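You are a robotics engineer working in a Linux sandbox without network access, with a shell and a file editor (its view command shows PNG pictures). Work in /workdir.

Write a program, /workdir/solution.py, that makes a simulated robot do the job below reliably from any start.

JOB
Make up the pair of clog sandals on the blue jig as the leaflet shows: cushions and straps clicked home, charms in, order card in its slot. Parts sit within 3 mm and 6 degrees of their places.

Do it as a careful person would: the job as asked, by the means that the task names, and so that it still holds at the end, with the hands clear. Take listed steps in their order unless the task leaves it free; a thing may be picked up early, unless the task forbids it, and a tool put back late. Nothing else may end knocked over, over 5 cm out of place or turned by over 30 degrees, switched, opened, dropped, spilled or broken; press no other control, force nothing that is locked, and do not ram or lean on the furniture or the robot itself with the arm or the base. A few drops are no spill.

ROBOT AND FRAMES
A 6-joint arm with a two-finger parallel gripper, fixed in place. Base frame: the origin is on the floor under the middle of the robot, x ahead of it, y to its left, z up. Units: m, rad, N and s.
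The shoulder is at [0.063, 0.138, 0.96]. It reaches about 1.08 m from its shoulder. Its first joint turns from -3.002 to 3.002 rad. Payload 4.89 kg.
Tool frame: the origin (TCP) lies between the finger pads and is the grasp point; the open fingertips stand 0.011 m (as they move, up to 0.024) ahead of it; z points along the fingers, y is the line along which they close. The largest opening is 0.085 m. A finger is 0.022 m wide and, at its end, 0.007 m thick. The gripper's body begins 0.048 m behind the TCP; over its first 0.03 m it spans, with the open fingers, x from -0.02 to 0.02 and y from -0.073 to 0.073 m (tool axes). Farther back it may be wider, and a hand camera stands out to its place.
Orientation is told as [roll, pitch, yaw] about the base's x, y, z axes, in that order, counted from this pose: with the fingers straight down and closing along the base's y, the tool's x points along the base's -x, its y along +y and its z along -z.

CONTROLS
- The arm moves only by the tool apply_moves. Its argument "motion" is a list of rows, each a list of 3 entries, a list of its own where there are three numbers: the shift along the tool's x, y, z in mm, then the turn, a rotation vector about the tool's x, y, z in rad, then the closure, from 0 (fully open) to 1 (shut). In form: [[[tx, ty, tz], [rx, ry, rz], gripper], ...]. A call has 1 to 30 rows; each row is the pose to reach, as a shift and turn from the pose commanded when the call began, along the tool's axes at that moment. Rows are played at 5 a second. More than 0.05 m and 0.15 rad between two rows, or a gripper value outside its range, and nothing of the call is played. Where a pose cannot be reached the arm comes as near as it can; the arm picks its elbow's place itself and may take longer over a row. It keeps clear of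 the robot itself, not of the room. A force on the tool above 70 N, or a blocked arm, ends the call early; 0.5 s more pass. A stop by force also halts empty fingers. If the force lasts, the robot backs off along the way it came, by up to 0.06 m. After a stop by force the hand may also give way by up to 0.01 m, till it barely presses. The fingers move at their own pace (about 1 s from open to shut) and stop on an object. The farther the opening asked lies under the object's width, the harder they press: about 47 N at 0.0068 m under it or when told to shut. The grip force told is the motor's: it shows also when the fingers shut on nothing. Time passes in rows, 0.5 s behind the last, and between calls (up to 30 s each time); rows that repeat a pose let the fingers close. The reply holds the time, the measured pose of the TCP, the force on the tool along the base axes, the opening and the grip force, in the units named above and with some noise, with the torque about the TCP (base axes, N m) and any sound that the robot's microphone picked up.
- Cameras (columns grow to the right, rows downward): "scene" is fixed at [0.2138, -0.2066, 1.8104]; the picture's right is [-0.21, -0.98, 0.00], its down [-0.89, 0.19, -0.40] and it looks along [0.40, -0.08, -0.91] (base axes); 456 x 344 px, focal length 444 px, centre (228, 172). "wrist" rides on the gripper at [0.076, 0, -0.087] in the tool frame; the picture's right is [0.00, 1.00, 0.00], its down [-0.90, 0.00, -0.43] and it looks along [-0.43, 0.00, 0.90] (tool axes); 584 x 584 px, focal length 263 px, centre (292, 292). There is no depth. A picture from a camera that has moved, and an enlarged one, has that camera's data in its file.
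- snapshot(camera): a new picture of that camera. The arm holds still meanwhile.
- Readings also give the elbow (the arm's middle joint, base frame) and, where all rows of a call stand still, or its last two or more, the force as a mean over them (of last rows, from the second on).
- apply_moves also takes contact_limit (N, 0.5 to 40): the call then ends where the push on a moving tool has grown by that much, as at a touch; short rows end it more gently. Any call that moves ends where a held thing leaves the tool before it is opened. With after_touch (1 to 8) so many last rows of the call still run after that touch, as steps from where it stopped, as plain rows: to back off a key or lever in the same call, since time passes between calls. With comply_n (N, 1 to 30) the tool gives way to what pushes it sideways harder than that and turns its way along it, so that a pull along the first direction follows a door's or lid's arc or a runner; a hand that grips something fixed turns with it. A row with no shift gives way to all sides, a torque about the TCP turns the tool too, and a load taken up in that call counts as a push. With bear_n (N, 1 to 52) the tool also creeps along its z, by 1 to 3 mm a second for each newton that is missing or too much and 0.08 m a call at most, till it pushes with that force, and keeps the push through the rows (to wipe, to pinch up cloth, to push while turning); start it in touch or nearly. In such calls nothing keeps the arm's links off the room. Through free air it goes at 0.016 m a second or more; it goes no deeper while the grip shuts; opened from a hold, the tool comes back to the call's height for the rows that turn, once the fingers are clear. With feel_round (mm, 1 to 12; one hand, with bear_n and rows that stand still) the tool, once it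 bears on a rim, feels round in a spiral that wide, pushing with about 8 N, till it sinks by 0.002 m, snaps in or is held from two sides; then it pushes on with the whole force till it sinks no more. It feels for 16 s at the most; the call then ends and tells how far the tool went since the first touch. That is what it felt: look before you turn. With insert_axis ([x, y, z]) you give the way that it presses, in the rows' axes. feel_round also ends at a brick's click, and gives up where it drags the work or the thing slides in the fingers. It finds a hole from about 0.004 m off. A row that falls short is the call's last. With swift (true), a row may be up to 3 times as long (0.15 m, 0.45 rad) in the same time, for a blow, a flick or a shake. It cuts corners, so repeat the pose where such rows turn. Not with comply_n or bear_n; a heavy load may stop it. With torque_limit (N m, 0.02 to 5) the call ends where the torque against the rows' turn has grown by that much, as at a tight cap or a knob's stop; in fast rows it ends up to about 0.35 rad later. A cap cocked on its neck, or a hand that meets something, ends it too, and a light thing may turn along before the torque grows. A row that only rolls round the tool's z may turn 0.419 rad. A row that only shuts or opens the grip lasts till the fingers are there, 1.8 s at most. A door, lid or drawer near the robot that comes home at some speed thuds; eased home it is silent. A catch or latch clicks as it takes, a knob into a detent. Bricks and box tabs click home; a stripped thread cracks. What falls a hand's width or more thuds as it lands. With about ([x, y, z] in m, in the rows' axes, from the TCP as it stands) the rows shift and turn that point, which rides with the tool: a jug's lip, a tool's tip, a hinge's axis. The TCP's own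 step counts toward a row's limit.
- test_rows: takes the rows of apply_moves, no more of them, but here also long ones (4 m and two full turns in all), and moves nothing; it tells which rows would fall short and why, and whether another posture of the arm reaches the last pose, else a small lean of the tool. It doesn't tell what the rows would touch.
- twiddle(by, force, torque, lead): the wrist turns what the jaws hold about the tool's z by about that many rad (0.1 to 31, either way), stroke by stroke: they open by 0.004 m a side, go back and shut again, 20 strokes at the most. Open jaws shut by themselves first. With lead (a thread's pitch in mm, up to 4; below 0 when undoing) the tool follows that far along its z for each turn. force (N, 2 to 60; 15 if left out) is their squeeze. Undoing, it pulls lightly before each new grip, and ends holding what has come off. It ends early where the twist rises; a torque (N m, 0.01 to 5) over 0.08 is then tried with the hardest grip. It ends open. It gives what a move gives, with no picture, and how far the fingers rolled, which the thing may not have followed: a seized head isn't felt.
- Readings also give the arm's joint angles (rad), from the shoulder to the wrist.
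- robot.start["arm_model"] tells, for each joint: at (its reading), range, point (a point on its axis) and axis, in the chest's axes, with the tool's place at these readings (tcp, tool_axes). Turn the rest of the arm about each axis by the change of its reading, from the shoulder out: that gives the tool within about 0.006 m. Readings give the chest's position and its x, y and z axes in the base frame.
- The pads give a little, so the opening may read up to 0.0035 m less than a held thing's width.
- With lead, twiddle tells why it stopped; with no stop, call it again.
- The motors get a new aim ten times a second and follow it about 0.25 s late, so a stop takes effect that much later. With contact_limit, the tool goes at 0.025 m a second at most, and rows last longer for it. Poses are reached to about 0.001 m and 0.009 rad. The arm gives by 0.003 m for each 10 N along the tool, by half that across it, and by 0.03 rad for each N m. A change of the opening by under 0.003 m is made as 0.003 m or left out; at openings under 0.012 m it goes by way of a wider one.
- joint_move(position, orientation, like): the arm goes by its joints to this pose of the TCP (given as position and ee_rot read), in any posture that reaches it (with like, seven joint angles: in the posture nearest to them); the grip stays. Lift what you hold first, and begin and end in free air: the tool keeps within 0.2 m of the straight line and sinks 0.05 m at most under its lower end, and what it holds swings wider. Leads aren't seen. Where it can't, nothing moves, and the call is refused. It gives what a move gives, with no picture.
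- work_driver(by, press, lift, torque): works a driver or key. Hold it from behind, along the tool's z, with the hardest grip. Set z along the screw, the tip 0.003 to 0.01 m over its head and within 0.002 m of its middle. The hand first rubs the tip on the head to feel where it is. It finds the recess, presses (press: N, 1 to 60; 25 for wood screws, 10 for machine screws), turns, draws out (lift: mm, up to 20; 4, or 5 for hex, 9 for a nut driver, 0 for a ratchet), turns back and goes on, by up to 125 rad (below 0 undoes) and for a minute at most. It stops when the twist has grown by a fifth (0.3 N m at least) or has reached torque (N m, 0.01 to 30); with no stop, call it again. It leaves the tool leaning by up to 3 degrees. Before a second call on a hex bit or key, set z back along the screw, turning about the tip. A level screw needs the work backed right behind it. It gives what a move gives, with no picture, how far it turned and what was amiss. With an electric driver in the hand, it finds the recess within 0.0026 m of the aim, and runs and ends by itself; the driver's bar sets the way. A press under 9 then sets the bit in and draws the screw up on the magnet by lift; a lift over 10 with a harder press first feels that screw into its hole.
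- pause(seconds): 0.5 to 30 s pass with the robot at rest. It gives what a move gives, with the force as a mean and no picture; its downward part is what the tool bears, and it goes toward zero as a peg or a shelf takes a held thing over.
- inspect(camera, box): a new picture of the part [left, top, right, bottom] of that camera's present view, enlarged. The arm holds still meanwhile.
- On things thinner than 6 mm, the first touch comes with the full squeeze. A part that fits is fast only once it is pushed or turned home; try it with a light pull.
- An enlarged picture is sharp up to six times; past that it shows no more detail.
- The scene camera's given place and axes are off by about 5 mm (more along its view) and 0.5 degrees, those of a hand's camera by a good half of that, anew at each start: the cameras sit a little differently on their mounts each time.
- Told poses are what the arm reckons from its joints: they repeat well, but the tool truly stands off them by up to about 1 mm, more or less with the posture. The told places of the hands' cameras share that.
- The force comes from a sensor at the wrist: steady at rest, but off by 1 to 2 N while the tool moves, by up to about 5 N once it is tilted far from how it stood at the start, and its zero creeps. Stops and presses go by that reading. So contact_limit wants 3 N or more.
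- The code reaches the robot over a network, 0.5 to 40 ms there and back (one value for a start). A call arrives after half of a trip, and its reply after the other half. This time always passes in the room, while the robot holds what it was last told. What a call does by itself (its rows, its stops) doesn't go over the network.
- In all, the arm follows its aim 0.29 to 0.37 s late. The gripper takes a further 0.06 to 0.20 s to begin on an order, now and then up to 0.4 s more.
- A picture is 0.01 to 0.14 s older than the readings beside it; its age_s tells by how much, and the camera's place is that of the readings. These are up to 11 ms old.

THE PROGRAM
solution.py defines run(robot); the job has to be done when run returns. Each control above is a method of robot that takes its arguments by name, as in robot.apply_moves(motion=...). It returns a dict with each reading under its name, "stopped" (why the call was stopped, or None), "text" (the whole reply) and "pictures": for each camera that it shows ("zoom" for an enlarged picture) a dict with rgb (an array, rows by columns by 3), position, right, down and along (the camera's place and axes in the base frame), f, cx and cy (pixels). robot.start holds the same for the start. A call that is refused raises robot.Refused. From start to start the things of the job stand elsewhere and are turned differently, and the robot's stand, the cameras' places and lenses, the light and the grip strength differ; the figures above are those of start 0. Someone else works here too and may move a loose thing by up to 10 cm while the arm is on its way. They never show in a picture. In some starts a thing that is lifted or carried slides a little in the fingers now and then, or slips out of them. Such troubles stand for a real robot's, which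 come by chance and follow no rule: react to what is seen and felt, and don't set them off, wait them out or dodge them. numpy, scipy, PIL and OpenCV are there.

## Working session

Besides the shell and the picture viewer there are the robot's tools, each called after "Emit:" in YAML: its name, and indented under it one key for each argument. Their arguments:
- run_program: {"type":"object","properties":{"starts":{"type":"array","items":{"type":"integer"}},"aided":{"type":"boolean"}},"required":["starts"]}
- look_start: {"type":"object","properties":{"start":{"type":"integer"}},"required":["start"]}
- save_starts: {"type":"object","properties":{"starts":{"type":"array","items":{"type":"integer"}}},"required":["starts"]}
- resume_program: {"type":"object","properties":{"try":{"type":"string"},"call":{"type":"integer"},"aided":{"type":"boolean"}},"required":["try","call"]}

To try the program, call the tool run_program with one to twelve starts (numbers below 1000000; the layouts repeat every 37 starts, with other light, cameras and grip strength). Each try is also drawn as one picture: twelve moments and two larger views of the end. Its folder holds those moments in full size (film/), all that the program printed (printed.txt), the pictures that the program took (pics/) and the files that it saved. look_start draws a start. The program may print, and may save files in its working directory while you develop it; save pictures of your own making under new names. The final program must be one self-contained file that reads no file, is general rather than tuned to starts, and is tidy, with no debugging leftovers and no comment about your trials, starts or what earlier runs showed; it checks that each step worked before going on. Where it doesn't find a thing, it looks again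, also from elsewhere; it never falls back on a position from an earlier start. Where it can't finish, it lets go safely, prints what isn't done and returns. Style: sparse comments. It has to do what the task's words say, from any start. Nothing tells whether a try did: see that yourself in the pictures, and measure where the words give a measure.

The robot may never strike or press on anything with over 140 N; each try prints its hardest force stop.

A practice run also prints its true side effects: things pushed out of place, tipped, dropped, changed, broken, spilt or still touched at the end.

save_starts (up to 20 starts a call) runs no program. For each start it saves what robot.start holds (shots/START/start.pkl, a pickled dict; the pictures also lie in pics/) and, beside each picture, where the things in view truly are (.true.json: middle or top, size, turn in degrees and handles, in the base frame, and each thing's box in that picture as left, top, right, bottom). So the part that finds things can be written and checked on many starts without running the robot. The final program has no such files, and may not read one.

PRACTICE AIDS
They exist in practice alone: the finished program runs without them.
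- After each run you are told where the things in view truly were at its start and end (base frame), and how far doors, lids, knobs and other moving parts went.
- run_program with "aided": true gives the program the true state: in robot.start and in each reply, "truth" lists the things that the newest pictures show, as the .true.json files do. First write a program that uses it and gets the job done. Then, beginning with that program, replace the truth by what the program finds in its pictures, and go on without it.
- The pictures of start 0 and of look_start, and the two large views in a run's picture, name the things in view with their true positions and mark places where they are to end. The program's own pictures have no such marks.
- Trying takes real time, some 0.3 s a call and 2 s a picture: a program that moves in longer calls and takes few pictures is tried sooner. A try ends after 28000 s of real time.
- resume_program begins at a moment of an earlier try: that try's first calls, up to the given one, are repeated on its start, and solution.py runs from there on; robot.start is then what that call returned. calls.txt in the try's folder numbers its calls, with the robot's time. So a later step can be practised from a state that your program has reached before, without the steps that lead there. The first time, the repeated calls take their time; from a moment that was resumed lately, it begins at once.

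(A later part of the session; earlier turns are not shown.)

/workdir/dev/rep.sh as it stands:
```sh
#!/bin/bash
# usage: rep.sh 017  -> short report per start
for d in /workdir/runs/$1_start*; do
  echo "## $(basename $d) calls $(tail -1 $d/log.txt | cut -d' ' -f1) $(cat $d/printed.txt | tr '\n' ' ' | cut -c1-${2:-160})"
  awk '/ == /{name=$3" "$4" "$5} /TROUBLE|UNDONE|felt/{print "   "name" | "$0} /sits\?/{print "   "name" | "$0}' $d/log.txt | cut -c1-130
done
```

Emit:
run_program:
  starts: [12,13,14,15,16,17,18,19,0,10,42,44]
  aided: true

```text
start 12: the program ran to its end; ended at 1192 s after 628 calls; force stops 0; side effects: none; picture: runs/018_start12/film.png
truly, at the start (base frame, m): pinned heel tip middle [0.654, 0.053, 0.771], turned -45.0 degrees; clog heel middle [0.753, -0.035, 0.757], turned 154.0 degrees; left clog sole middle [0.651, -0.091, 0.769], turned -45.0 degrees; daisy charm middle [0.69, 0.154, 0.759], turned 8.0 degrees; daisy charm middle [0.89, -0.066, 0.757], turned 84.0 degrees; stud charm middle [0.961, -0.137, 0.75], turned 44.0 degrees; pinned heel tip middle [0.199, -0.356, 0.771], turned 162.0 degrees; clog heel middle [0.319, -0.483, 0.757], turned 53.0 degrees; right clog sole middle [0.367, -0.375, 0.769], turned -45.0 degrees; daisy charm middle [0.387, -0.561, 0.759], turned 134.0 degrees; daisy charm middle [0.146, -0.558, 0.75], turned 50.0 degrees; stud charm middle [0.433, -0.603, 0.759], turned 35.0 degrees; order card middle [0.492, -0.499, 0.774], turned -135.0 degrees; heel cushion middle [0.711, 0.09, 0.753], turned -46.0 degrees; heel cushion middle [0.122, -0.445, 0.753], turned 31.0 degrees; toe strap middle [0.864, -0.105, 0.764], turned -127.0 degrees
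truly, at the end (base frame, m): pinned heel tip middle [0.5, -0.145, 0.785], turned -45.0 degrees; clog heel middle [0.501, -0.145, 0.779], turned -45.0 degrees; left clog sole middle [0.562, -0.207, 0.783], turned -45.0 degrees; daisy charm middle [0.529, -0.345, 0.817], turned -90.0 degrees; daisy charm middle [0.621, -0.251, 0.817], turned 135.0 degrees; stud charm middle [0.583, -0.222, 0.827], turned -95.0 degrees; clog heel middle [0.422, -0.225, 0.779], turned -45.0 degrees; right clog sole middle [0.484, -0.287, 0.783], turned -45.0 degrees; daisy charm middle [0.602, -0.271, 0.817], turned -135.0 degrees; daisy charm middle [0.548, -0.327, 0.817], turned -180.0 degrees; stud charm middle [0.5, -0.307, 0.827], turned 6.0 degrees; order card middle [0.626, -0.35, 0.787], turned -135.0 degrees; heel cushion middle [0.501, -0.145, 0.808], turned -45.0 degrees; heel cushion middle [0.422, -0.225, 0.808], turned -46.0 degrees; toe strap middle [0.612, -0.261, 0.795], turned -45.0 degrees; toe strap middle [0.538, -0.336, 0.795], turned -45.0 degrees
The sandals are made up.

start 13: the program ran to its end; ended at 942 s after 540 calls; force stops 0; side effects: none; picture: runs/018_start13/film.png
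truly, at the start (base frame, m): pinned heel tip middle [0.54, 0.032, 0.771], turned 162.0 degrees; clog heel middle [0.68, -0.24, 0.757], turned -64.0 degrees; left clog sole middle [0.545, -0.127, 0.769], turned -45.0 degrees; daisy charm middle [0.861, -0.125, 0.75], turned 153.0 degrees; daisy charm middle [0.75, -0.159, 0.759], turned 130.0 degrees; stud charm middle [0.8, -0.185, 0.75], turned -31.0 degrees; pinned heel tip middle [0.128, -0.408, 0.771], turned 51.0 degrees; clog heel middle [0.106, -0.567, 0.757], turned 28.0 degrees; right clog sole middle [0.261, -0.41, 0.769], turned -45.0 degrees; daisy charm middle [0.389, -0.574, 0.759], turned 25.0 degrees; daisy charm middle [0.314, -0.587, 0.759], turned -11.0 degrees; stud charm middle [0.05, -0.486, 0.759], turned 92.0 degrees; order card middle [0.386, -0.534, 0.774], turned -135.0 degrees; heel cushion middle [0.613, 0.142, 0.753], turned -131.0 degrees; heel cushion middle [0.157, -0.485, 0.753], turned -65.0 degrees; toe strap middle [0.687, 0.031, 0.764], turned 2.0 degrees
truly, at the end (base frame, m): clog heel middle [0.394, -0.181, 0.779], turned -45.0 degrees; left clog sole middle [0.456, -0.242, 0.783], turned -45.0 degrees; daisy charm middle [0.421, -0.381, 0.817], turned 44.0 degrees; daisy charm middle [0.515, -0.286, 0.817], turned -45.0 degrees; stud charm middle [0.476, -0.258, 0.827], turned -150.0 degrees; pinned heel tip middle [0.314, -0.26, 0.785], turned -45.0 degrees; clog heel middle [0.313, -0.26, 0.779], turned -45.0 degrees; right clog sole middle [0.377, -0.323, 0.783], turned -45.0 degrees; daisy charm middle [0.496, -0.306, 0.817], turned 46.0 degrees; daisy charm middle [0.44, -0.363, 0.817], turned 89.0 degrees; stud charm middle [0.391, -0.343, 0.827], turned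 -128.0 degrees; order card middle [0.519, -0.385, 0.787], turned -135.0 degrees; heel cushion middle [0.314, -0.26, 0.808], turned 135.0 degrees; heel cushion middle [0.394, -0.181, 0.808], turned -44.0 degrees; toe strap middle [0.43, -0.372, 0.795], turned -45.0 degrees; toe strap middle [0.505, -0.296, 0.795], turned 136.0 degrees
The sandals are made up.

start 14: the program ran to its end; ended at 1166 s after 655 calls; force stops 0; side effects: none; picture: runs/018_start14/film.png
truly, at the start (base frame, m): pinned heel tip middle [0.795, -0.018, 0.771], turned -45.0 degrees; clog heel middle [0.859, -0.081, 0.757], turned -45.0 degrees; left clog sole middle [0.792, -0.162, 0.769], turned -45.0 degrees; daisy charm middle [0.897, 0.021, 0.759], turned 90.0 degrees; pinned heel tip middle [0.333, -0.438, 0.771], turned -173.0 degrees; clog heel middle [0.234, -0.52, 0.755], turned 70.0 degrees; right clog sole middle [0.509, -0.446, 0.769], turned -45.0 degrees; daisy charm middle [0.499, -0.66, 0.759], turned -69.0 degrees; stud charm middle [0.44, -0.576, 0.759], turned -55.0 degrees; order card middle [0.633, -0.57, 0.774], turned -135.0 degrees; heel cushion middle [0.825, 0.062, 0.753], turned -111.0 degrees; heel cushion middle [0.341, -0.59, 0.753], turned 118.0 degrees; toe strap middle [0.922, -0.055, 0.764], turned -137.0 degrees; toe strap middle [0.452, -0.51, 0.764], turned -129.0 degrees; instep strap middle [1.037, -0.189, 0.76], turned 22.0 degrees; instep strap middle [0.58, -0.69, 0.758], turned -65.0 degrees
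truly, at the end (base frame, m): pinned heel tip middle [0.643, -0.214, 0.785], turned -46.0 degrees; clog heel middle [0.644, -0.214, 0.779], turned -47.0 degrees; left clog sole middle [0.704, -0.278, 0.783], turned -46.0 degrees; daisy charm middle [0.669, -0.415, 0.817], turned -135.0 degrees; daisy charm middle [0.743, -0.342, 0.817], turned 112.0 degrees; stud charm middle [0.724, -0.293, 0.827], turned -98.0 degrees; pinned heel tip middle [0.563, -0.295, 0.785], turned -45.0 degrees; clog heel middle [0.563, -0.295, 0.779], turned -45.0 degrees; right clog sole middle [0.625, -0.357, 0.783], turned -44.0 degrees; daisy charm middle [0.762, -0.323, 0.817], turned -46.0 degrees; daisy charm middle [0.689, -0.396, 0.817], turned -45.0 degrees; stud charm middle [0.64, -0.376, 0.827], turned 84.0 degrees; order card middle [0.768, -0.421, 0.787], turned -135.0 degrees; heel cushion middle [0.643, -0.215, 0.808], turned 134.0 degrees; heel cushion middle [0.563, -0.295, 0.808], turned -45.0 degrees; toe strap middle [0.679, -0.405, 0.795], turned -45.0 degrees
The sandals are made up.

start 15: the program ran to its end; ended at 1004 s after 580 calls; force stops 0; side effects: none; picture: runs/018_start15/film.png
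truly, at the start (base frame, m): pinned heel tip middle [0.715, 0.173, 0.771], turned -121.0 degrees; clog heel middle [0.757, -0.066, 0.757], turned -134.0 degrees; left clog sole middle [0.651, -0.091, 0.769], turned -45.0 degrees; daisy charm middle [0.637, 0.037, 0.759], turned 119.0 degrees; daisy charm middle [0.693, 0.033, 0.759], turned -56.0 degrees; stud charm middle [0.733, 0.076, 0.759], turned 53.0 degrees; pinned heel tip middle [0.206, -0.344, 0.771], turned 146.0 degrees; clog heel middle [0.286, -0.442, 0.757], turned -45.0 degrees; right clog sole middle [0.367, -0.375, 0.769], turned -45.0 degrees; daisy charm middle [0.279, -0.69, 0.75], turned -3.0 degrees; daisy charm middle [0.211, -0.491, 0.759], turned 151.0 degrees; stud charm middle [0.345, -0.731, 0.75], turned 164.0 degrees; order card middle [0.492, -0.499, 0.774], turned -135.0 degrees; heel cushion middle [0.697, -0.02, 0.753], turned -164.0 degrees; heel cushion middle [0.245, -0.508, 0.753], turned -36.0 degrees; toe strap middle [0.624, 0.119, 0.758], turned 135.0 degrees
truly, at the end (base frame, m): pinned heel tip middle [0.421, -0.225, 0.785], turned -45.0 degrees; clog heel middle [0.501, -0.145, 0.779], turned -45.0 degrees; left clog sole middle [0.564, -0.208, 0.783], turned -45.0 degrees; daisy charm middle [0.637, 0.037, 0.759], turned 119.0 degrees; daisy charm middle [0.693, 0.032, 0.759], turned -56.0 degrees; stud charm middle [0.733, 0.076, 0.759], turned 53.0 degrees; pinned heel tip middle [0.501, -0.145, 0.785], turned -45.0 degrees; clog heel middle [0.421, -0.225, 0.779], turned -45.0 degrees; right clog sole middle [0.484, -0.286, 0.783], turned -44.0 degrees; daisy charm middle [0.279, -0.69, 0.75], turned -3.0 degrees; stud charm middle [0.345, -0.731, 0.75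], turned 164.0 degrees; order card middle [0.492, -0.499, 0.774], turned -135.0 degrees; heel cushion middle [0.501, -0.145, 0.808], turned 135.0 degrees; heel cushion middle [0.422, -0.225, 0.808], turned -45.0 degrees; toe strap middle [0.538, -0.335, 0.795], turned -44.0 degrees; toe strap middle [0.613, -0.261, 0.795], turned -45.0 degrees
Stopped: the left instep strap could not be fitted
Traceback (most recent call last):
  File "solution.py", line 1990, in run
    job.assemble()
    ~~~~~~~~~~~~^^
  File "solution.py", line 1955, in assemble
    raise Trouble(f'the {step.name} could not be fitted')
<run_path>.Trouble: the left instep strap could not be fitted
Not done: left instep strap, right instep strap, left daisy 1, left daisy 2, right daisy 1, right daisy 2, left stud, right stud, order card

start 16: the program ran to its end; ended at 1817 s after 876 calls; force stops 0; side effects: none; picture: runs/018_start16/film.png
truly, at the start (base frame, m): pinned heel tip middle [0.72, -0.025, 0.771], turned -118.0 degrees; clog heel middle [0.777, -0.093, 0.757], turned 99.0 degrees; left clog sole middle [0.686, -0.198, 0.769], turned -45.0 degrees; daisy charm middle [0.764, 0.033, 0.759], turned -121.0 degrees; daisy charm middle [0.803, -0.206, 0.759], turned 87.0 degrees; stud charm middle [0.873, -0.199, 0.759], turned -158.0 degrees; pinned heel tip middle [0.254, -0.501, 0.771], turned 151.0 degrees; clog heel middle [0.367, -0.596, 0.757], turned 34.0 degrees; right clog sole middle [0.403, -0.481, 0.769], turned -45.0 degrees; daisy charm middle [0.318, -0.81, 0.75], turned 133.0 degrees; daisy charm middle [0.454, -0.693, 0.759], turned -86.0 degrees; stud charm middle [0.407, -0.706, 0.759], turned 17.0 degrees; order card middle [0.527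, -0.605, 0.774], turned -135.0 degrees; heel cushion middle [0.831, 0.002, 0.752], turned 122.0 degrees; heel cushion middle [0.173, -0.562, 0.753], turned -162.0 degrees; toe strap middle [0.825, -0.312, 0.764], turned -80.0 degrees
truly, at the end (base frame, m): pinned heel tip middle [0.536, -0.251, 0.785], turned -45.0 degrees; left clog sole middle [0.598, -0.313, 0.783], turned -45.0 degrees; daisy charm middle [0.764, 0.033, 0.759], turned -121.0 degrees; daisy charm middle [0.803, -0.207, 0.759], turned 87.0 degrees; stud charm middle [0.873, -0.199, 0.759], turned -158.0 degrees; clog heel middle [0.456, -0.33, 0.779], turned -41.0 degrees; right clog sole middle [0.523, -0.388, 0.783], turned -40.0 degrees; daisy charm middle [0.318, -0.81, 0.75], turned 133.0 degrees; daisy charm middle [0.454, -0.693, 0.759], turned -86.0 degrees; stud charm middle [0.407, -0.706, 0.759], turned 17.0 degrees; order card middle [0.527, -0.605, 0.774], turned -135.0 degrees; heel cushion middle [0.536, -0.251, 0.808], turned 135.0 degrees; heel cushion middle [0.456, -0.331, 0.808], turned 137.0 degrees; toe strap middle [0.647, -0.367, 0.795], turned 135.0 degrees; toe strap middle [0.259, -0.632, 0.764], turned -176.0 degrees; instep strap middle [0.917, -0.231, 0.761], turned -49.0 degrees
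Stopped: the right toe strap could not be fitted
Traceback (most recent call last):
  File "solution.py", line 1990, in run
    job.assemble()
    ~~~~~~~~~~~~^^
  File "solution.py", line 1955, in assemble
    raise Trouble(f'the {step.name} could not be fitted')
<run_path>.Trouble: the right toe strap could not be fitted
Not done: right toe strap, left instep strap, right instep strap, left daisy 1, left daisy 2, right daisy 1, right daisy 2, left stud, right stud, order card

start 17: the program ran to its end; ended at 986 s after 595 calls; force stops 0; side effects: none; picture: runs/018_start17/film.png
truly, at the start (base frame, m): pinned heel tip middle [0.514, -0.038, 0.771], turned -159.0 degrees; clog heel middle [0.665, -0.101, 0.757], turned 64.0 degrees; left clog sole middle [0.545, -0.198, 0.769], turned -45.0 degrees; daisy charm middle [0.837, -0.162, 0.757], turned 85.0 degrees; daisy charm middle [0.732, -0.213, 0.759], turned -60.0 degrees; stud charm middle [0.692, -0.034, 0.759], turned 142.0 degrees; pinned heel tip middle [0.115, -0.457, 0.771], turned 148.0 degrees; clog heel middle [0.22, -0.585, 0.757], turned 148.0 degrees; right clog sole middle [0.261, -0.481, 0.769], turned -45.0 degrees; daisy charm middle [0.317, -0.707, 0.759], turned -61.0 degrees; daisy charm middle [0.197, -0.656, 0.759], turned 3.0 degrees; stud charm middle [0.231, -0.678, 0.759], turned -32.0 degrees; order card middle [0.386, -0.605, 0.774], turned -135.0 degrees; heel cushion middle [0.596, 0.002, 0.753], turned -170.0 degrees; heel cushion middle [0.037, -0.489, 0.753], turned 99.0 degrees; toe strap middle [0.684, -0.179, 0.769], turned -45.0 degrees
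truly, at the end (base frame, m): clog heel middle [0.395, -0.25, 0.779], turned -46.0 degrees; left clog sole middle [0.457, -0.314, 0.783], turned -45.0 degrees; daisy charm middle [0.422, -0.452, 0.817], turned -45.0 degrees; daisy charm middle [0.516, -0.357, 0.817], turned 45.0 degrees; stud charm middle [0.477, -0.328, 0.827], turned 114.0 degrees; clog heel middle [0.316, -0.331, 0.779], turned -45.0 degrees; right clog sole middle [0.378, -0.393, 0.783], turned -45.0 degrees; daisy charm middle [0.497, -0.376, 0.817], turned -45.0 degrees; daisy charm middle [0.441, -0.432, 0.817], turned 134.0 degrees; stud charm middle [0.393, -0.412, 0.827], turned 85.0 degrees; order card middle [0.52, -0.456, 0.787], turned -135.0 degrees; heel cushion middle [0.395, -0.251, 0.808], turned -45.0 degrees; heel cushion middle [0.316, -0.331, 0.808], turned 135.0 degrees; toe strap middle [0.506, -0.367, 0.795], turned 135.0 degrees; toe strap middle [0.431, -0.442, 0.795], turned -45.0 degrees; instep strap middle [0.477, -0.328, 0.8], turned -45.0 degrees
The sandals are made up.

start 18: the program ran to its end; ended at 1690 s after 1013 calls; force stops 1, the hardest at 102 N; side effects: none; picture: runs/018_start18/film.png
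truly, at the start (base frame, m): pinned heel tip middle [0.794, 0.055, 0.771], turned -131.0 degrees; clog heel middle [0.824, -0.046, 0.757], turned -45.0 degrees; left clog sole middle [0.757, -0.127, 0.769], turned -45.0 degrees; daisy charm middle [1.037, -0.074, 0.759], turned -144.0 degrees; daisy charm middle [0.931, -0.247, 0.759], turned -150.0 degrees; stud charm middle [1.004, -0.144, 0.759], turned 90.0 degrees; pinned heel tip middle [0.302, -0.395, 0.771], turned 168.0 degrees; clog heel middle [0.304, -0.601, 0.754], turned 84.0 degrees; right clog sole middle [0.473, -0.41, 0.769], turned -45.0 degrees; daisy charm middle [0.496, -0.577, 0.759], turned 176.0 degrees; stud charm middle [0.321, -0.519, 0.759], turned -45.0 degrees; order card middle [0.598, -0.534, 0.774], turned -135.0 degrees; heel cushion middle [0.868, 0.079, 0.753], turned -43.0 degrees; heel cushion middle [0.243, -0.506, 0.753], turned 17.0 degrees; toe strap middle [0.914, -0.101, 0.764], turned -96.0 degrees; toe strap middle [0.455, -0.549, 0.769], turned -45.0 degrees
truly, at the end (base frame, m): pinned heel tip middle [0.611, -0.182, 0.785], turned -46.0 degrees; clog heel middle [0.611, -0.182, 0.779], turned -46.0 degrees; left clog sole middle [0.673, -0.244, 0.783], turned -46.0 degrees; daisy charm middle [0.637, -0.381, 0.817], turned 90.0 degrees; daisy charm middle [0.711, -0.308, 0.817], turned 135.0 degrees; stud charm middle [0.693, -0.259, 0.827], turned 124.0 degrees; pinned heel tip middle [0.53, -0.261, 0.785], turned -45.0 degrees; clog heel middle [0.53, -0.261, 0.779], turned -45.0 degrees; right clog sole middle [0.593, -0.323, 0.783], turned -45.0 degrees; daisy charm middle [0.73, -0.289, 0.817], turned 0.0 degrees; daisy charm middle [0.656, -0.362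, 0.817], turned 45.0 degrees; stud charm middle [0.607, -0.342, 0.827], turned -66.0 degrees; order card middle [0.736, -0.389, 0.787], turned -135.0 degrees; heel cushion middle [0.611, -0.182, 0.808], turned -46.0 degrees; heel cushion middle [0.53, -0.261, 0.808], turned -45.0 degrees; toe strap middle [0.721, -0.298, 0.795], turned 134.0 degrees
Stopped: the order card could not be fitted
Traceback (most recent call last):
  File "solution.py", line 1990, in run
    job.assemble()
    ~~~~~~~~~~~~^^
  File "solution.py", line 1955, in assemble
    raise Trouble(f'the {step.name} could not be fitted')
<run_path>.Trouble: the order card could not be fitted
Not done: order card

start 19: the program ran to its end; ended at 984 s after 572 calls; force stops 0; side effects: none; picture: runs/018_start19/film.png
truly, at the start (base frame, m): pinned heel tip middle [0.762, -0.129, 0.771], turned 129.0 degrees; clog heel middle [0.809, -0.055, 0.757], turned -61.0 degrees; left clog sole middle [0.686, -0.198, 0.769], turned -45.0 degrees; daisy charm middle [0.737, 0.054, 0.759], turned 53.0 degrees; daisy charm middle [0.846, -0.23, 0.759], turned 68.0 degrees; stud charm middle [0.844, 0.001, 0.75], turned -30.0 degrees; pinned heel tip middle [0.251, -0.459, 0.771], turned -154.0 degrees; clog heel middle [0.359, -0.625, 0.757], turned 141.0 degrees; right clog sole middle [0.403, -0.481, 0.769], turned -45.0 degrees; daisy charm middle [0.283, -0.73, 0.75], turned -53.0 degrees; daisy charm middle [0.346, -0.774, 0.748], turned -73.0 degrees; stud charm middle [0.215, -0.588, 0.759], turned 11.0 degrees; order card middle [0.527, -0.605, 0.774], turned -135.0 degrees; heel cushion middle [0.582, -0.082, 0.752], turned -130.0 degrees; heel cushion middle [0.246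, -0.646, 0.753], turned -175.0 degrees; toe strap middle [0.693, -0.019, 0.764], turned 175.0 degrees
truly, at the end (base frame, m): clog heel middle [0.536, -0.252, 0.779], turned -45.0 degrees; left clog sole middle [0.598, -0.314, 0.783], turned -45.0 degrees; daisy charm middle [0.657, -0.358, 0.817], turned -67.0 degrees; daisy charm middle [0.639, -0.376, 0.817], turned -179.0 degrees; stud charm middle [0.618, -0.328, 0.827], turned 168.0 degrees; pinned heel tip middle [0.456, -0.331, 0.785], turned -45.0 degrees; clog heel middle [0.456, -0.331, 0.779], turned -44.0 degrees; right clog sole middle [0.519, -0.394, 0.783], turned -45.0 degrees; daisy charm middle [0.563, -0.452, 0.817], turned 88.0 degrees; daisy charm middle [0.583, -0.433, 0.817], turned 0.0 degrees; stud charm middle [0.534, -0.414, 0.827], turned 40.0 degrees; order card middle [0.662, -0.457, 0.787], turned -135.0 degrees; heel cushion middle [0.536, -0.252, 0.808], turned 135.0 degrees; heel cushion middle [0.456, -0.331, 0.808], turned 135.0 degrees; toe strap middle [0.648, -0.367, 0.795], turned 135.0 degrees; toe strap middle [0.572, -0.442, 0.795], turned -45.0 degrees
The sandals are made up.

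start 0: the program ran to its end; ended at 1113 s after 648 calls; force stops 0; side effects: none; picture: runs/018_start0/film.png
truly, at the start (base frame, m): pinned heel tip middle [0.769, 0.044, 0.771], turned -27.0 degrees; clog heel middle [0.812, -0.041, 0.757], turned 130.0 degrees; left clog sole middle [0.757, -0.127, 0.769], turned -45.0 degrees; daisy charm middle [0.904, 0.01, 0.759], turned -153.0 degrees; daisy charm middle [0.853, -0.11, 0.759], turned -14.0 degrees; stud charm middle [0.839, 0.106, 0.759], turned -138.0 degrees; pinned heel tip middle [0.329, -0.414, 0.771], turned -45.0 degrees; clog heel middle [0.392, -0.477, 0.757], turned -45.0 degrees; right clog sole middle [0.484, -0.414, 0.769], turned -45.0 degrees; daisy charm middle [0.29, -0.506, 0.759], turned 131.0 degrees; daisy charm middle [0.571, -0.593, 0.759], turned 121.0 degrees; stud charm middle [0.321, -0.633, 0.749], turned -23.0 degrees; order card middle [0.598, -0.535, 0.774], turned -135.0 degrees; heel cushion middle [0.882, 0.093, 0.752], turned 134.0 degrees; heel cushion middle [0.334, -0.551, 0.753], turned 161.0 degrees; toe strap middle [0.942, -0.119, 0.764], turned -125.0 degrees
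truly, at the end (base frame, m): pinned heel tip middle [0.606, -0.181, 0.785], turned -45.0 degrees; clog heel middle [0.606, -0.181, 0.779], turned -45.0 degrees; left clog sole middle [0.668, -0.244, 0.783], turned -45.0 degrees; daisy charm middle [0.633, -0.38, 0.817], turned -135.0 degrees; daisy charm middle [0.708, -0.307, 0.817], turned -45.0 degrees; stud charm middle [0.688, -0.259, 0.827], turned -62.0 degrees; pinned heel tip middle [0.527, -0.259, 0.785], turned -45.0 degrees; clog heel middle [0.528, -0.259, 0.779], turned -46.0 degrees; right clog sole middle [0.59, -0.322, 0.783], turned -45.0 degrees; daisy charm middle [0.653, -0.361, 0.817], turned -180.0 degrees; daisy charm middle [0.727, -0.288, 0.817], turned 45.0 degrees; stud charm middle [0.605, -0.341, 0.827], turned 92.0 degrees; order card middle [0.732, -0.386, 0.787], turned -135.0 degrees; heel cushion middle [0.606, -0.182, 0.808], turned -43.0 degrees; heel cushion middle [0.527, -0.259, 0.808], turned 135.0 degrees; toe strap middle [0.717, -0.297, 0.795], turned 135.0 degrees
The sandals are made up.

start 10: the program ran to its end; ended at 1050 s after 601 calls; force stops 0; side effects: none; picture: runs/018_start10/film.png
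truly, at the start (base frame, m): pinned heel tip middle [0.743, 0.06, 0.771], turned 116.0 degrees; clog heel middle [0.712, -0.077, 0.757], turned 139.0 degrees; left clog sole middle [0.615, -0.127, 0.769], turned -45.0 degrees; daisy charm middle [0.583, 0.006, 0.759], turned 164.0 degrees; stud charm middle [0.702, 0.011, 0.759], turned 93.0 degrees; pinned heel tip middle [0.154, -0.589, 0.769], turned -140.0 degrees; clog heel middle [0.251, -0.477, 0.757], turned -45.0 degrees; right clog sole middle [0.332, -0.41, 0.769], turned -45.0 degrees; daisy charm middle [0.125, -0.472, 0.759], turned 50.0 degrees; daisy charm middle [0.499, -0.537, 0.759], turned 132.0 degrees; stud charm middle [0.187, -0.496, 0.759], turned 114.0 degrees; order card middle [0.457, -0.534, 0.774], turned -135.0 degrees; heel cushion middle [0.669, 0.096, 0.753], turned 140.0 degrees; heel cushion middle [0.127, -0.431, 0.753], turned 1.0 degrees; toe strap middle [0.777, -0.25, 0.764], turned -46.0 degrees; toe strap middle [0.332, -0.538, 0.764], turned 13.0 degrees
truly, at the end (base frame, m): clog heel middle [0.465, -0.179, 0.779], turned -46.0 degrees; left clog sole middle [0.528, -0.242, 0.783], turned -45.0 degrees; daisy charm middle [0.583, 0.006, 0.759], turned 164.0 degrees; daisy charm middle [0.953, -0.159, 0.75], turned -138.0 degrees; stud charm middle [0.702, 0.011, 0.759], turned 93.0 degrees; clog heel middle [0.386, -0.26, 0.779], turned -44.0 degrees; right clog sole middle [0.448, -0.322, 0.783], turned -45.0 degrees; daisy charm middle [0.125, -0.472, 0.759], turned 50.0 degrees; stud charm middle [0.187, -0.496, 0.759], turned 114.0 degrees; order card middle [0.456, -0.534, 0.774], turned -135.0 degrees; heel cushion middle [0.465, -0.18, 0.808], turned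 134.0 degrees; heel cushion middle [0.386, -0.26, 0.808], turned -45.0 degrees; toe strap middle [0.198, -0.414, 0.764], turned 151.0 degrees; toe strap middle [0.576, -0.296, 0.795], turned -44.0 degrees; instep strap middle [0.808, -0.161, 0.774], turned -45.0 degrees; instep strap middle [0.369, -0.669, 0.761], turned -52.0 degrees
Stopped: the right toe strap could not be fitted
Traceback (most recent call last):
  File "solution.py", line 1990, in run
    job.assemble()
    ~~~~~~~~~~~~^^
  File "solution.py", line 1955, in assemble
    raise Trouble(f'the {step.name} could not be fitted')
<run_path>.Trouble: the right toe strap could not be fitted
Not done: right toe strap, left instep strap, right instep strap, left daisy 1, left daisy 2, right daisy 1, right daisy 2, left stud, right stud, order card

start 42: the program ran to its end; ended at 994 s after 562 calls; force stops 0; side effects: none; picture: runs/018_start42/film.png
truly, at the start (base frame, m): pinned heel tip middle [0.744, -0.042, 0.769], turned 155.0 degrees; clog heel middle [0.559, -0.081, 0.757], turned -67.0 degrees; left clog sole middle [0.58, -0.233, 0.769], turned -45.0 degrees; daisy charm middle [0.614, 0.028, 0.748], turned -22.0 degrees; daisy charm middle [0.871, -0.236, 0.759], turned -137.0 degrees; stud charm middle [0.722, -0.121, 0.759], turned -17.0 degrees; pinned heel tip middle [0.212, -0.599, 0.771], turned -34.0 degrees; clog heel middle [0.098, -0.676, 0.754], turned 57.0 degrees; right clog sole middle [0.297, -0.516, 0.769], turned -45.0 degrees; daisy charm middle [0.081, -0.537, 0.759], turned 37.0 degrees; daisy charm middle [0.27, -0.816, 0.757], turned 122.0 degrees; stud charm middle [0.166, -0.486, 0.759], turned 104.0 degrees; order card middle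 [0.421, -0.64, 0.774], turned -135.0 degrees; heel cushion middle [0.613, -0.007, 0.753], turned -140.0 degrees; heel cushion middle [0.036, -0.597, 0.753], turned 8.0 degrees; toe strap middle [0.687, -0.154, 0.764], turned -130.0 degrees
truly, at the end (base frame, m): pinned heel tip middle [0.351, -0.366, 0.785], turned -45.0 degrees; clog heel middle [0.43, -0.288, 0.779], turned -46.0 degrees; left clog sole middle [0.493, -0.35, 0.783], turned -45.0 degrees; daisy charm middle [0.533, -0.413, 0.817], turned 46.0 degrees; daisy charm middle [0.552, -0.393, 0.817], turned -135.0 degrees; stud charm middle [0.513, -0.364, 0.827], turned 73.0 degrees; pinned heel tip middle [0.43, -0.287, 0.785], turned -45.0 degrees; clog heel middle [0.351, -0.367, 0.779], turned -45.0 degrees; right clog sole middle [0.413, -0.428, 0.783], turned -45.0 degrees; daisy charm middle [0.476, -0.468, 0.817], turned 90.0 degrees; daisy charm middle [0.457, -0.486, 0.817], turned 90.0 degrees; stud charm middle [0.428, -0.448, 0.827], turned -167.0 degrees; order card middle [0.555, -0.492, 0.787], turned -135.0 degrees; heel cushion middle [0.43, -0.287, 0.808], turned -45.0 degrees; heel cushion middle [0.351, -0.366, 0.808], turned -46.0 degrees; toe strap middle [0.543, -0.403, 0.795], turned -44.0 degrees
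The sandals are made up.

start 44: the program ran to its end; ended at 996 s after 597 calls; force stops 0; side effects: none; picture: runs/018_start44/film.png
truly, at the start (base frame, m): pinned heel tip middle [0.833, 0.081, 0.769], turned 134.0 degrees; clog heel middle [0.928, -0.201, 0.754], turned 49.0 degrees; left clog sole middle [0.694, -0.156, 0.769], turned -40.0 degrees; daisy charm middle [0.656, 0.03, 0.759], turned -151.0 degrees; daisy charm middle [0.84, 0.004, 0.759], turned 98.0 degrees; stud charm middle [0.788, 0.037, 0.759], turned -134.0 degrees; pinned heel tip middle [0.233, -0.445, 0.771], turned -151.0 degrees; clog heel middle [0.339, -0.507, 0.757], turned -47.0 degrees; right clog sole middle [0.403, -0.41, 0.769], turned -45.0 degrees; daisy charm middle [0.282, -0.627, 0.759], turned -41.0 degrees; daisy charm middle [0.416, -0.691, 0.759], turned 6.0 degrees; stud charm middle [0.465, -0.635, 0.759], turned 85.0 degrees; order card middle [0.527, -0.534, 0.774], turned -135.0 degrees; heel cushion middle [0.776, -0.028, 0.753], turned -159.0 degrees; heel cushion middle [0.192, -0.523, 0.753], turned -29.0 degrees; toe strap middle [0.883, -0.131, 0.764], turned 102.0 degrees
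truly, at the end (base frame, m): clog heel middle [0.457, -0.261, 0.779], turned -45.0 degrees; left clog sole middle [0.597, -0.244, 0.783], turned -45.0 degrees; daisy charm middle [0.657, 0.029, 0.759], turned -151.0 degrees; daisy charm middle [0.84, 0.004, 0.759], turned 97.0 degrees; stud charm middle [0.788, 0.036, 0.759], turned -134.0 degrees; clog heel middle [0.535, -0.181, 0.779], turned -45.0 degrees; right clog sole middle [0.519, -0.322, 0.783], turned -45.0 degrees; daisy charm middle [0.282, -0.628, 0.759], turned -41.0 degrees; daisy charm middle [0.417, -0.691, 0.759], turned 6.0 degrees; stud charm middle [0.465, -0.635, 0.759], turned 84.0 degrees; order card middle [0.527, -0.534, 0.774], turned -135.0 degrees; heel cushion middle [0.535, -0.182, 0.808], turned -44.0 degrees; heel cushion middle [0.456, -0.261, 0.808], turned -45.0 degrees; toe strap middle [0.646, -0.297, 0.795], turned -45.0 degrees; toe strap middle [0.573, -0.371, 0.795], turned 134.0 degrees; instep strap middle [0.271, -0.418, 0.761], turned 155.0 degrees
Stopped: the left instep strap could not be fitted
Traceback (most recent call last):
  File "solution.py", line 1990, in run
    job.assemble()
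    ~~~~~~~~~~~~^^
  File "solution.py", line 1955, in assemble
    raise Trouble(f'the {step.name} could not be fitted')
<run_path>.Trouble: the left instep strap could not be fitted
Not done: left instep strap, right instep strap, left daisy 1, left daisy 2, right daisy 1, right daisy 2, left stud, right stud, order card
```

```bash
cd /workdir && ls dev runs && wc -l dev/*.py && dev/rep.sh 018 30
```

```text
dev:
arm.py
base.py
bench.py
build.py
data.py
dbg.py
ex1.py
ex2.py
ex3.py
ex4.py
geom.py
job.py
mfit.py
models.py
parts.py
plan.py
rep.sh
scene.py
shots.py
slides.py
stats.py
sub.py
survey.py
vision.py

runs:
002_start1
003_start0
004_start0
005_start0
006_start0
007_start0
008_start0
009_start13
009_start2
010_start0
010_start1
010_start2
010_start3
010_start4
010_start5
010_start6
010_start7
010_start8
010_start9
011_start3
012_start3
013_start3
014_start0
014_start1
014_start2
014_start4
014_start5
014_start6
015_start1
015_start5
016_start1
016_start4
016_start5
017_start0
017_start1
017_start10
017_start11
017_start2
017_start3
017_start4
017_start5
017_start6
017_start7
017_start8
017_start9
018_start0
018_start10
018_start12
018_start13
018_start14
018_start15
018_start16
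018_start17
018_start18
018_start19
018_start42
018_start44
   208 dev/arm.py
    35 dev/base.py
   186 dev/bench.py
    15 dev/build.py
    13 dev/data.py
    85 dev/dbg.py
    23 dev/ex1.py
    31 dev/ex2.py
    38 dev/ex3.py
     8 dev/ex4.py
   267 dev/geom.py
   423 dev/job.py
    61 dev/mfit.py
   124 dev/models.py
    57 dev/parts.py
   180 dev/plan.py
   350 dev/scene.py
    43 dev/shots.py
    10 dev/slides.py
    16 dev/stats.py
     4 dev/sub.py
   101 dev/survey.py
    99 dev/vision.py
  2377 total
## 018_start0 calls c646 The sandals are made up. 
   left heel tip | c45 TROUBLE stopped in row 11: the held thing left the tool; the commanded pose is now the measured one
   left heel tip | c81    felt stopped in row 3: it sank and bears again, or is held from two sides; the commanded pose is now the
   right heel tip | c115    felt stopped in row 3: it sank and bears again, or is held from two sides; the commanded pose is now t
   right heel 1 | c149 TROUBLE stopped in row 9: the held thing left the tool; the commanded pose is now the measured one
   left toe strap | c296 sits? 0.86 1.40 0.33 [-0.5 0.1 1.3]
   right stud 1 | c543 TROUBLE the stud is held too awkwardly
## 018_start10 calls c599 Stopped: the right toe strap c
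   right heel tip | c62 TROUBLE the heel tip has moved
   right heel tip | c99    felt stopped in row 3: it sank and bears again, or is held from two sides; the commanded pose is now th
   left sole 1 | c152 TROUBLE stopped in row 5: the held thing left the tool; the commanded pose is now the measured one
## 018_start12 calls c626 The sandals are made up. 
   right instep strap | c320 TROUBLE the fingers did not get hold of the instep strap
   right daisy 1 | c407 TROUBLE the fingers did not get hold of the daisy
## 018_start13 calls c538 The sandals are made up. 
   left toe strap | c233 sits? 0.91 1.12 0.28 [-0.5 -0.4 0.9]
   right instep strap | c315 TROUBLE the instep strap is held too awkwardly
   order card 1 | c510 sits? 0.92 1.92 1.94 [-0.1 0.5 -1.6]
   order card 1 | c517 sits? 0.78 1.34 1.28 [0.4 -0.4 0.9]
## 018_start14 calls c653 The sandals are made up. 
   left heel 1 | c87 TROUBLE stopped in row 6: the held thing left the tool; the commanded pose is now the measured one
   left toe strap | c291    felt stopped in row 3: it sank and bears again, or is held from two sides; the commanded pose is now t
   left instep strap | c354 TROUBLE the arm fell short
   left instep strap | c366 TROUBLE the arm fell short
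   left instep strap | c417    felt stopped in row 3: it sank and bears again, or is held from two sides; the commanded pose is no
   left instep strap | c424 sits? 0.89 1.58 0.23 [1.1 -0.6 1.1]
   right instep strap | c454 sits? 0.82 1.46 0.11 [-0.2 0.4 1.4]
   left daisy 2 | c510 sits? 0.60 0.48 1.31 [-0.3 -0.5 -0.2]
   order card 1 | c647 sits? 0.58 0.31 3.15 [0.2 -0.8 0.1]
## 018_start15 calls c578 Stopped: the left instep strap
## 018_start16 calls c874 Stopped: the right toe strap c
   right toe strap | c275    felt None
   right toe strap | c285    felt None
   right toe strap | c297    felt None
   right toe strap | c298 TROUBLE the toe strap does not go in
   right toe strap | c336    felt None
   right toe strap | c346    felt None
   right toe strap | c357    felt None
   right toe strap | c358 TROUBLE the toe strap does not go in
   right toe strap | c397    felt None
   right toe strap | c407    felt None
   right toe strap | c419    felt None
   right toe strap | c420 TROUBLE the toe strap does not go in
   right toe strap | c462    felt None
   right toe strap | c475    felt None
   right toe strap | c486    felt None
   right toe strap | c487 TROUBLE the toe strap does not go in
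   right toe strap | c526    felt None
   right toe strap | c537    felt None
   right toe strap | c550    felt None
   right toe strap | c551 TROUBLE the toe strap does not go in
   right toe strap | c588    felt None
   right toe strap | c600    felt None
   right toe strap | c610    felt None
   right toe strap | c611 TROUBLE the toe strap does not go in
   right toe strap | c651    felt None
   right toe strap | c662    felt None
   right toe strap | c671    felt None
   right toe strap | c672 TROUBLE the toe strap does not go in
   right toe strap | c709    felt None
   right toe strap | c720    felt None
   right toe strap | c730    felt None
   right toe strap | c731 TROUBLE the toe strap does not go in
   right toe strap | c768    felt None
   right toe strap | c781    felt None
   right toe strap | c792    felt None
   right toe strap | c793 TROUBLE the toe strap does not go in
   right toe strap | c831    felt None
   right toe strap | c844    felt None
   right toe strap | c856    felt None
   right toe strap | c857 TROUBLE the toe strap does not go in
## 018_start17 calls c593 The sandals are made up. 
   left heel tip | c61 sits? 0.41 2.14 3.75 [-0.6 -0.1 0.8]
   left heel tip | c73 sits? 0.41 1.98 3.47 [-0.5 -0.1 1.1]
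   left heel tip | c73 TROUBLE the heel tip does not sit in its place
   right toe strap | c305 TROUBLE the fingers did not get hold of the toe strap
## 018_start18 calls c1011 Stopped: the order card could 
   left sole 1 | c125 TROUBLE the left sole has moved
   right cushion 1 | c209 TROUBLE the fingers did not get hold of the cushion
   left toe strap | c269    felt stopped in row 3: it sank and bears again, or is held from two sides; the commanded pose is now t
   left toe strap | c276 sits? 0.89 2.09 1.09 [0.6 -1.0 1.8]
   right toe strap | c312    felt stopped in row 3: it sank and bears again, or is held from two sides; the commanded pose is now 
   left instep strap | c381    felt stopped in row 3: it sank and bears again, or is held from two sides; the commanded pose is no
   order card 1 | c609    felt stopped in row 3: it sank and bears again, or is held from two sides; the commanded pose is now the
   order card 1 | c616 sits? 0.93 3.96 1.69 [4.3 -0.5 -0.8]
   order card 1 | c616 TROUBLE the order card does not sit in its place
   order card 3 | c657    felt stopped in row 3: it sank and bears again, or is held from two sides; the commanded pose is now the
   order card 3 | c664 sits? 0.98 3.91 2.09 [4.5 -0.2 -1.0]
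   order card 3 | c664 TROUBLE the order card does not sit in its place
   order card 5 | c702    felt stopped in row 3: it sank and bears again, or is held from two sides; the commanded pose is now the
   order card 5 | c709 sits? 0.85 3.76 4.48 [4.7 -2.3 1.0]
   order card 5 | c709 TROUBLE the order card does not sit in its place
   order card 7 | c748    felt stopped in row 3: it sank and bears again, or is held from two sides; the commanded pose is now the
   order card 7 | c755 sits? 0.29 2.97 1.21 [3.4 0.3 0.1]
   order card 7 | c755 TROUBLE the order card does not sit in its place
   order card 9 | c768 TROUBLE the order card is not where it was seen
   order card 12 | c806 TROUBLE the order card is not where it was seen
## 018_start19 calls c570 The sandals are made up. 
   left sole 1 | c123 TROUBLE the left sole has moved
   left toe strap | c250 sits? 0.90 1.54 0.14 [0.3 -0.4 1.5]
   left daisy 2 | c427 sits? 0.59 0.28 2.61 [-0.4 -0.2 -0.0]
   order card 1 | c543 sits? 0.76 1.98 2.93 [0.2 -0.2 -1.4]
   order card 1 | c564 sits? 0.60 0.50 1.83 [0.1 -0.7 0.1]
## 018_start42 calls c560 The sandals are made up. 
   right sole 1 | c155 TROUBLE the right sole has moved
## 018_start44 calls c595 Stopped: the left instep strap
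   left heel tip | c64    felt None
   left heel tip | c77    felt None
   left toe strap | c253 TROUBLE the arm fell short
```

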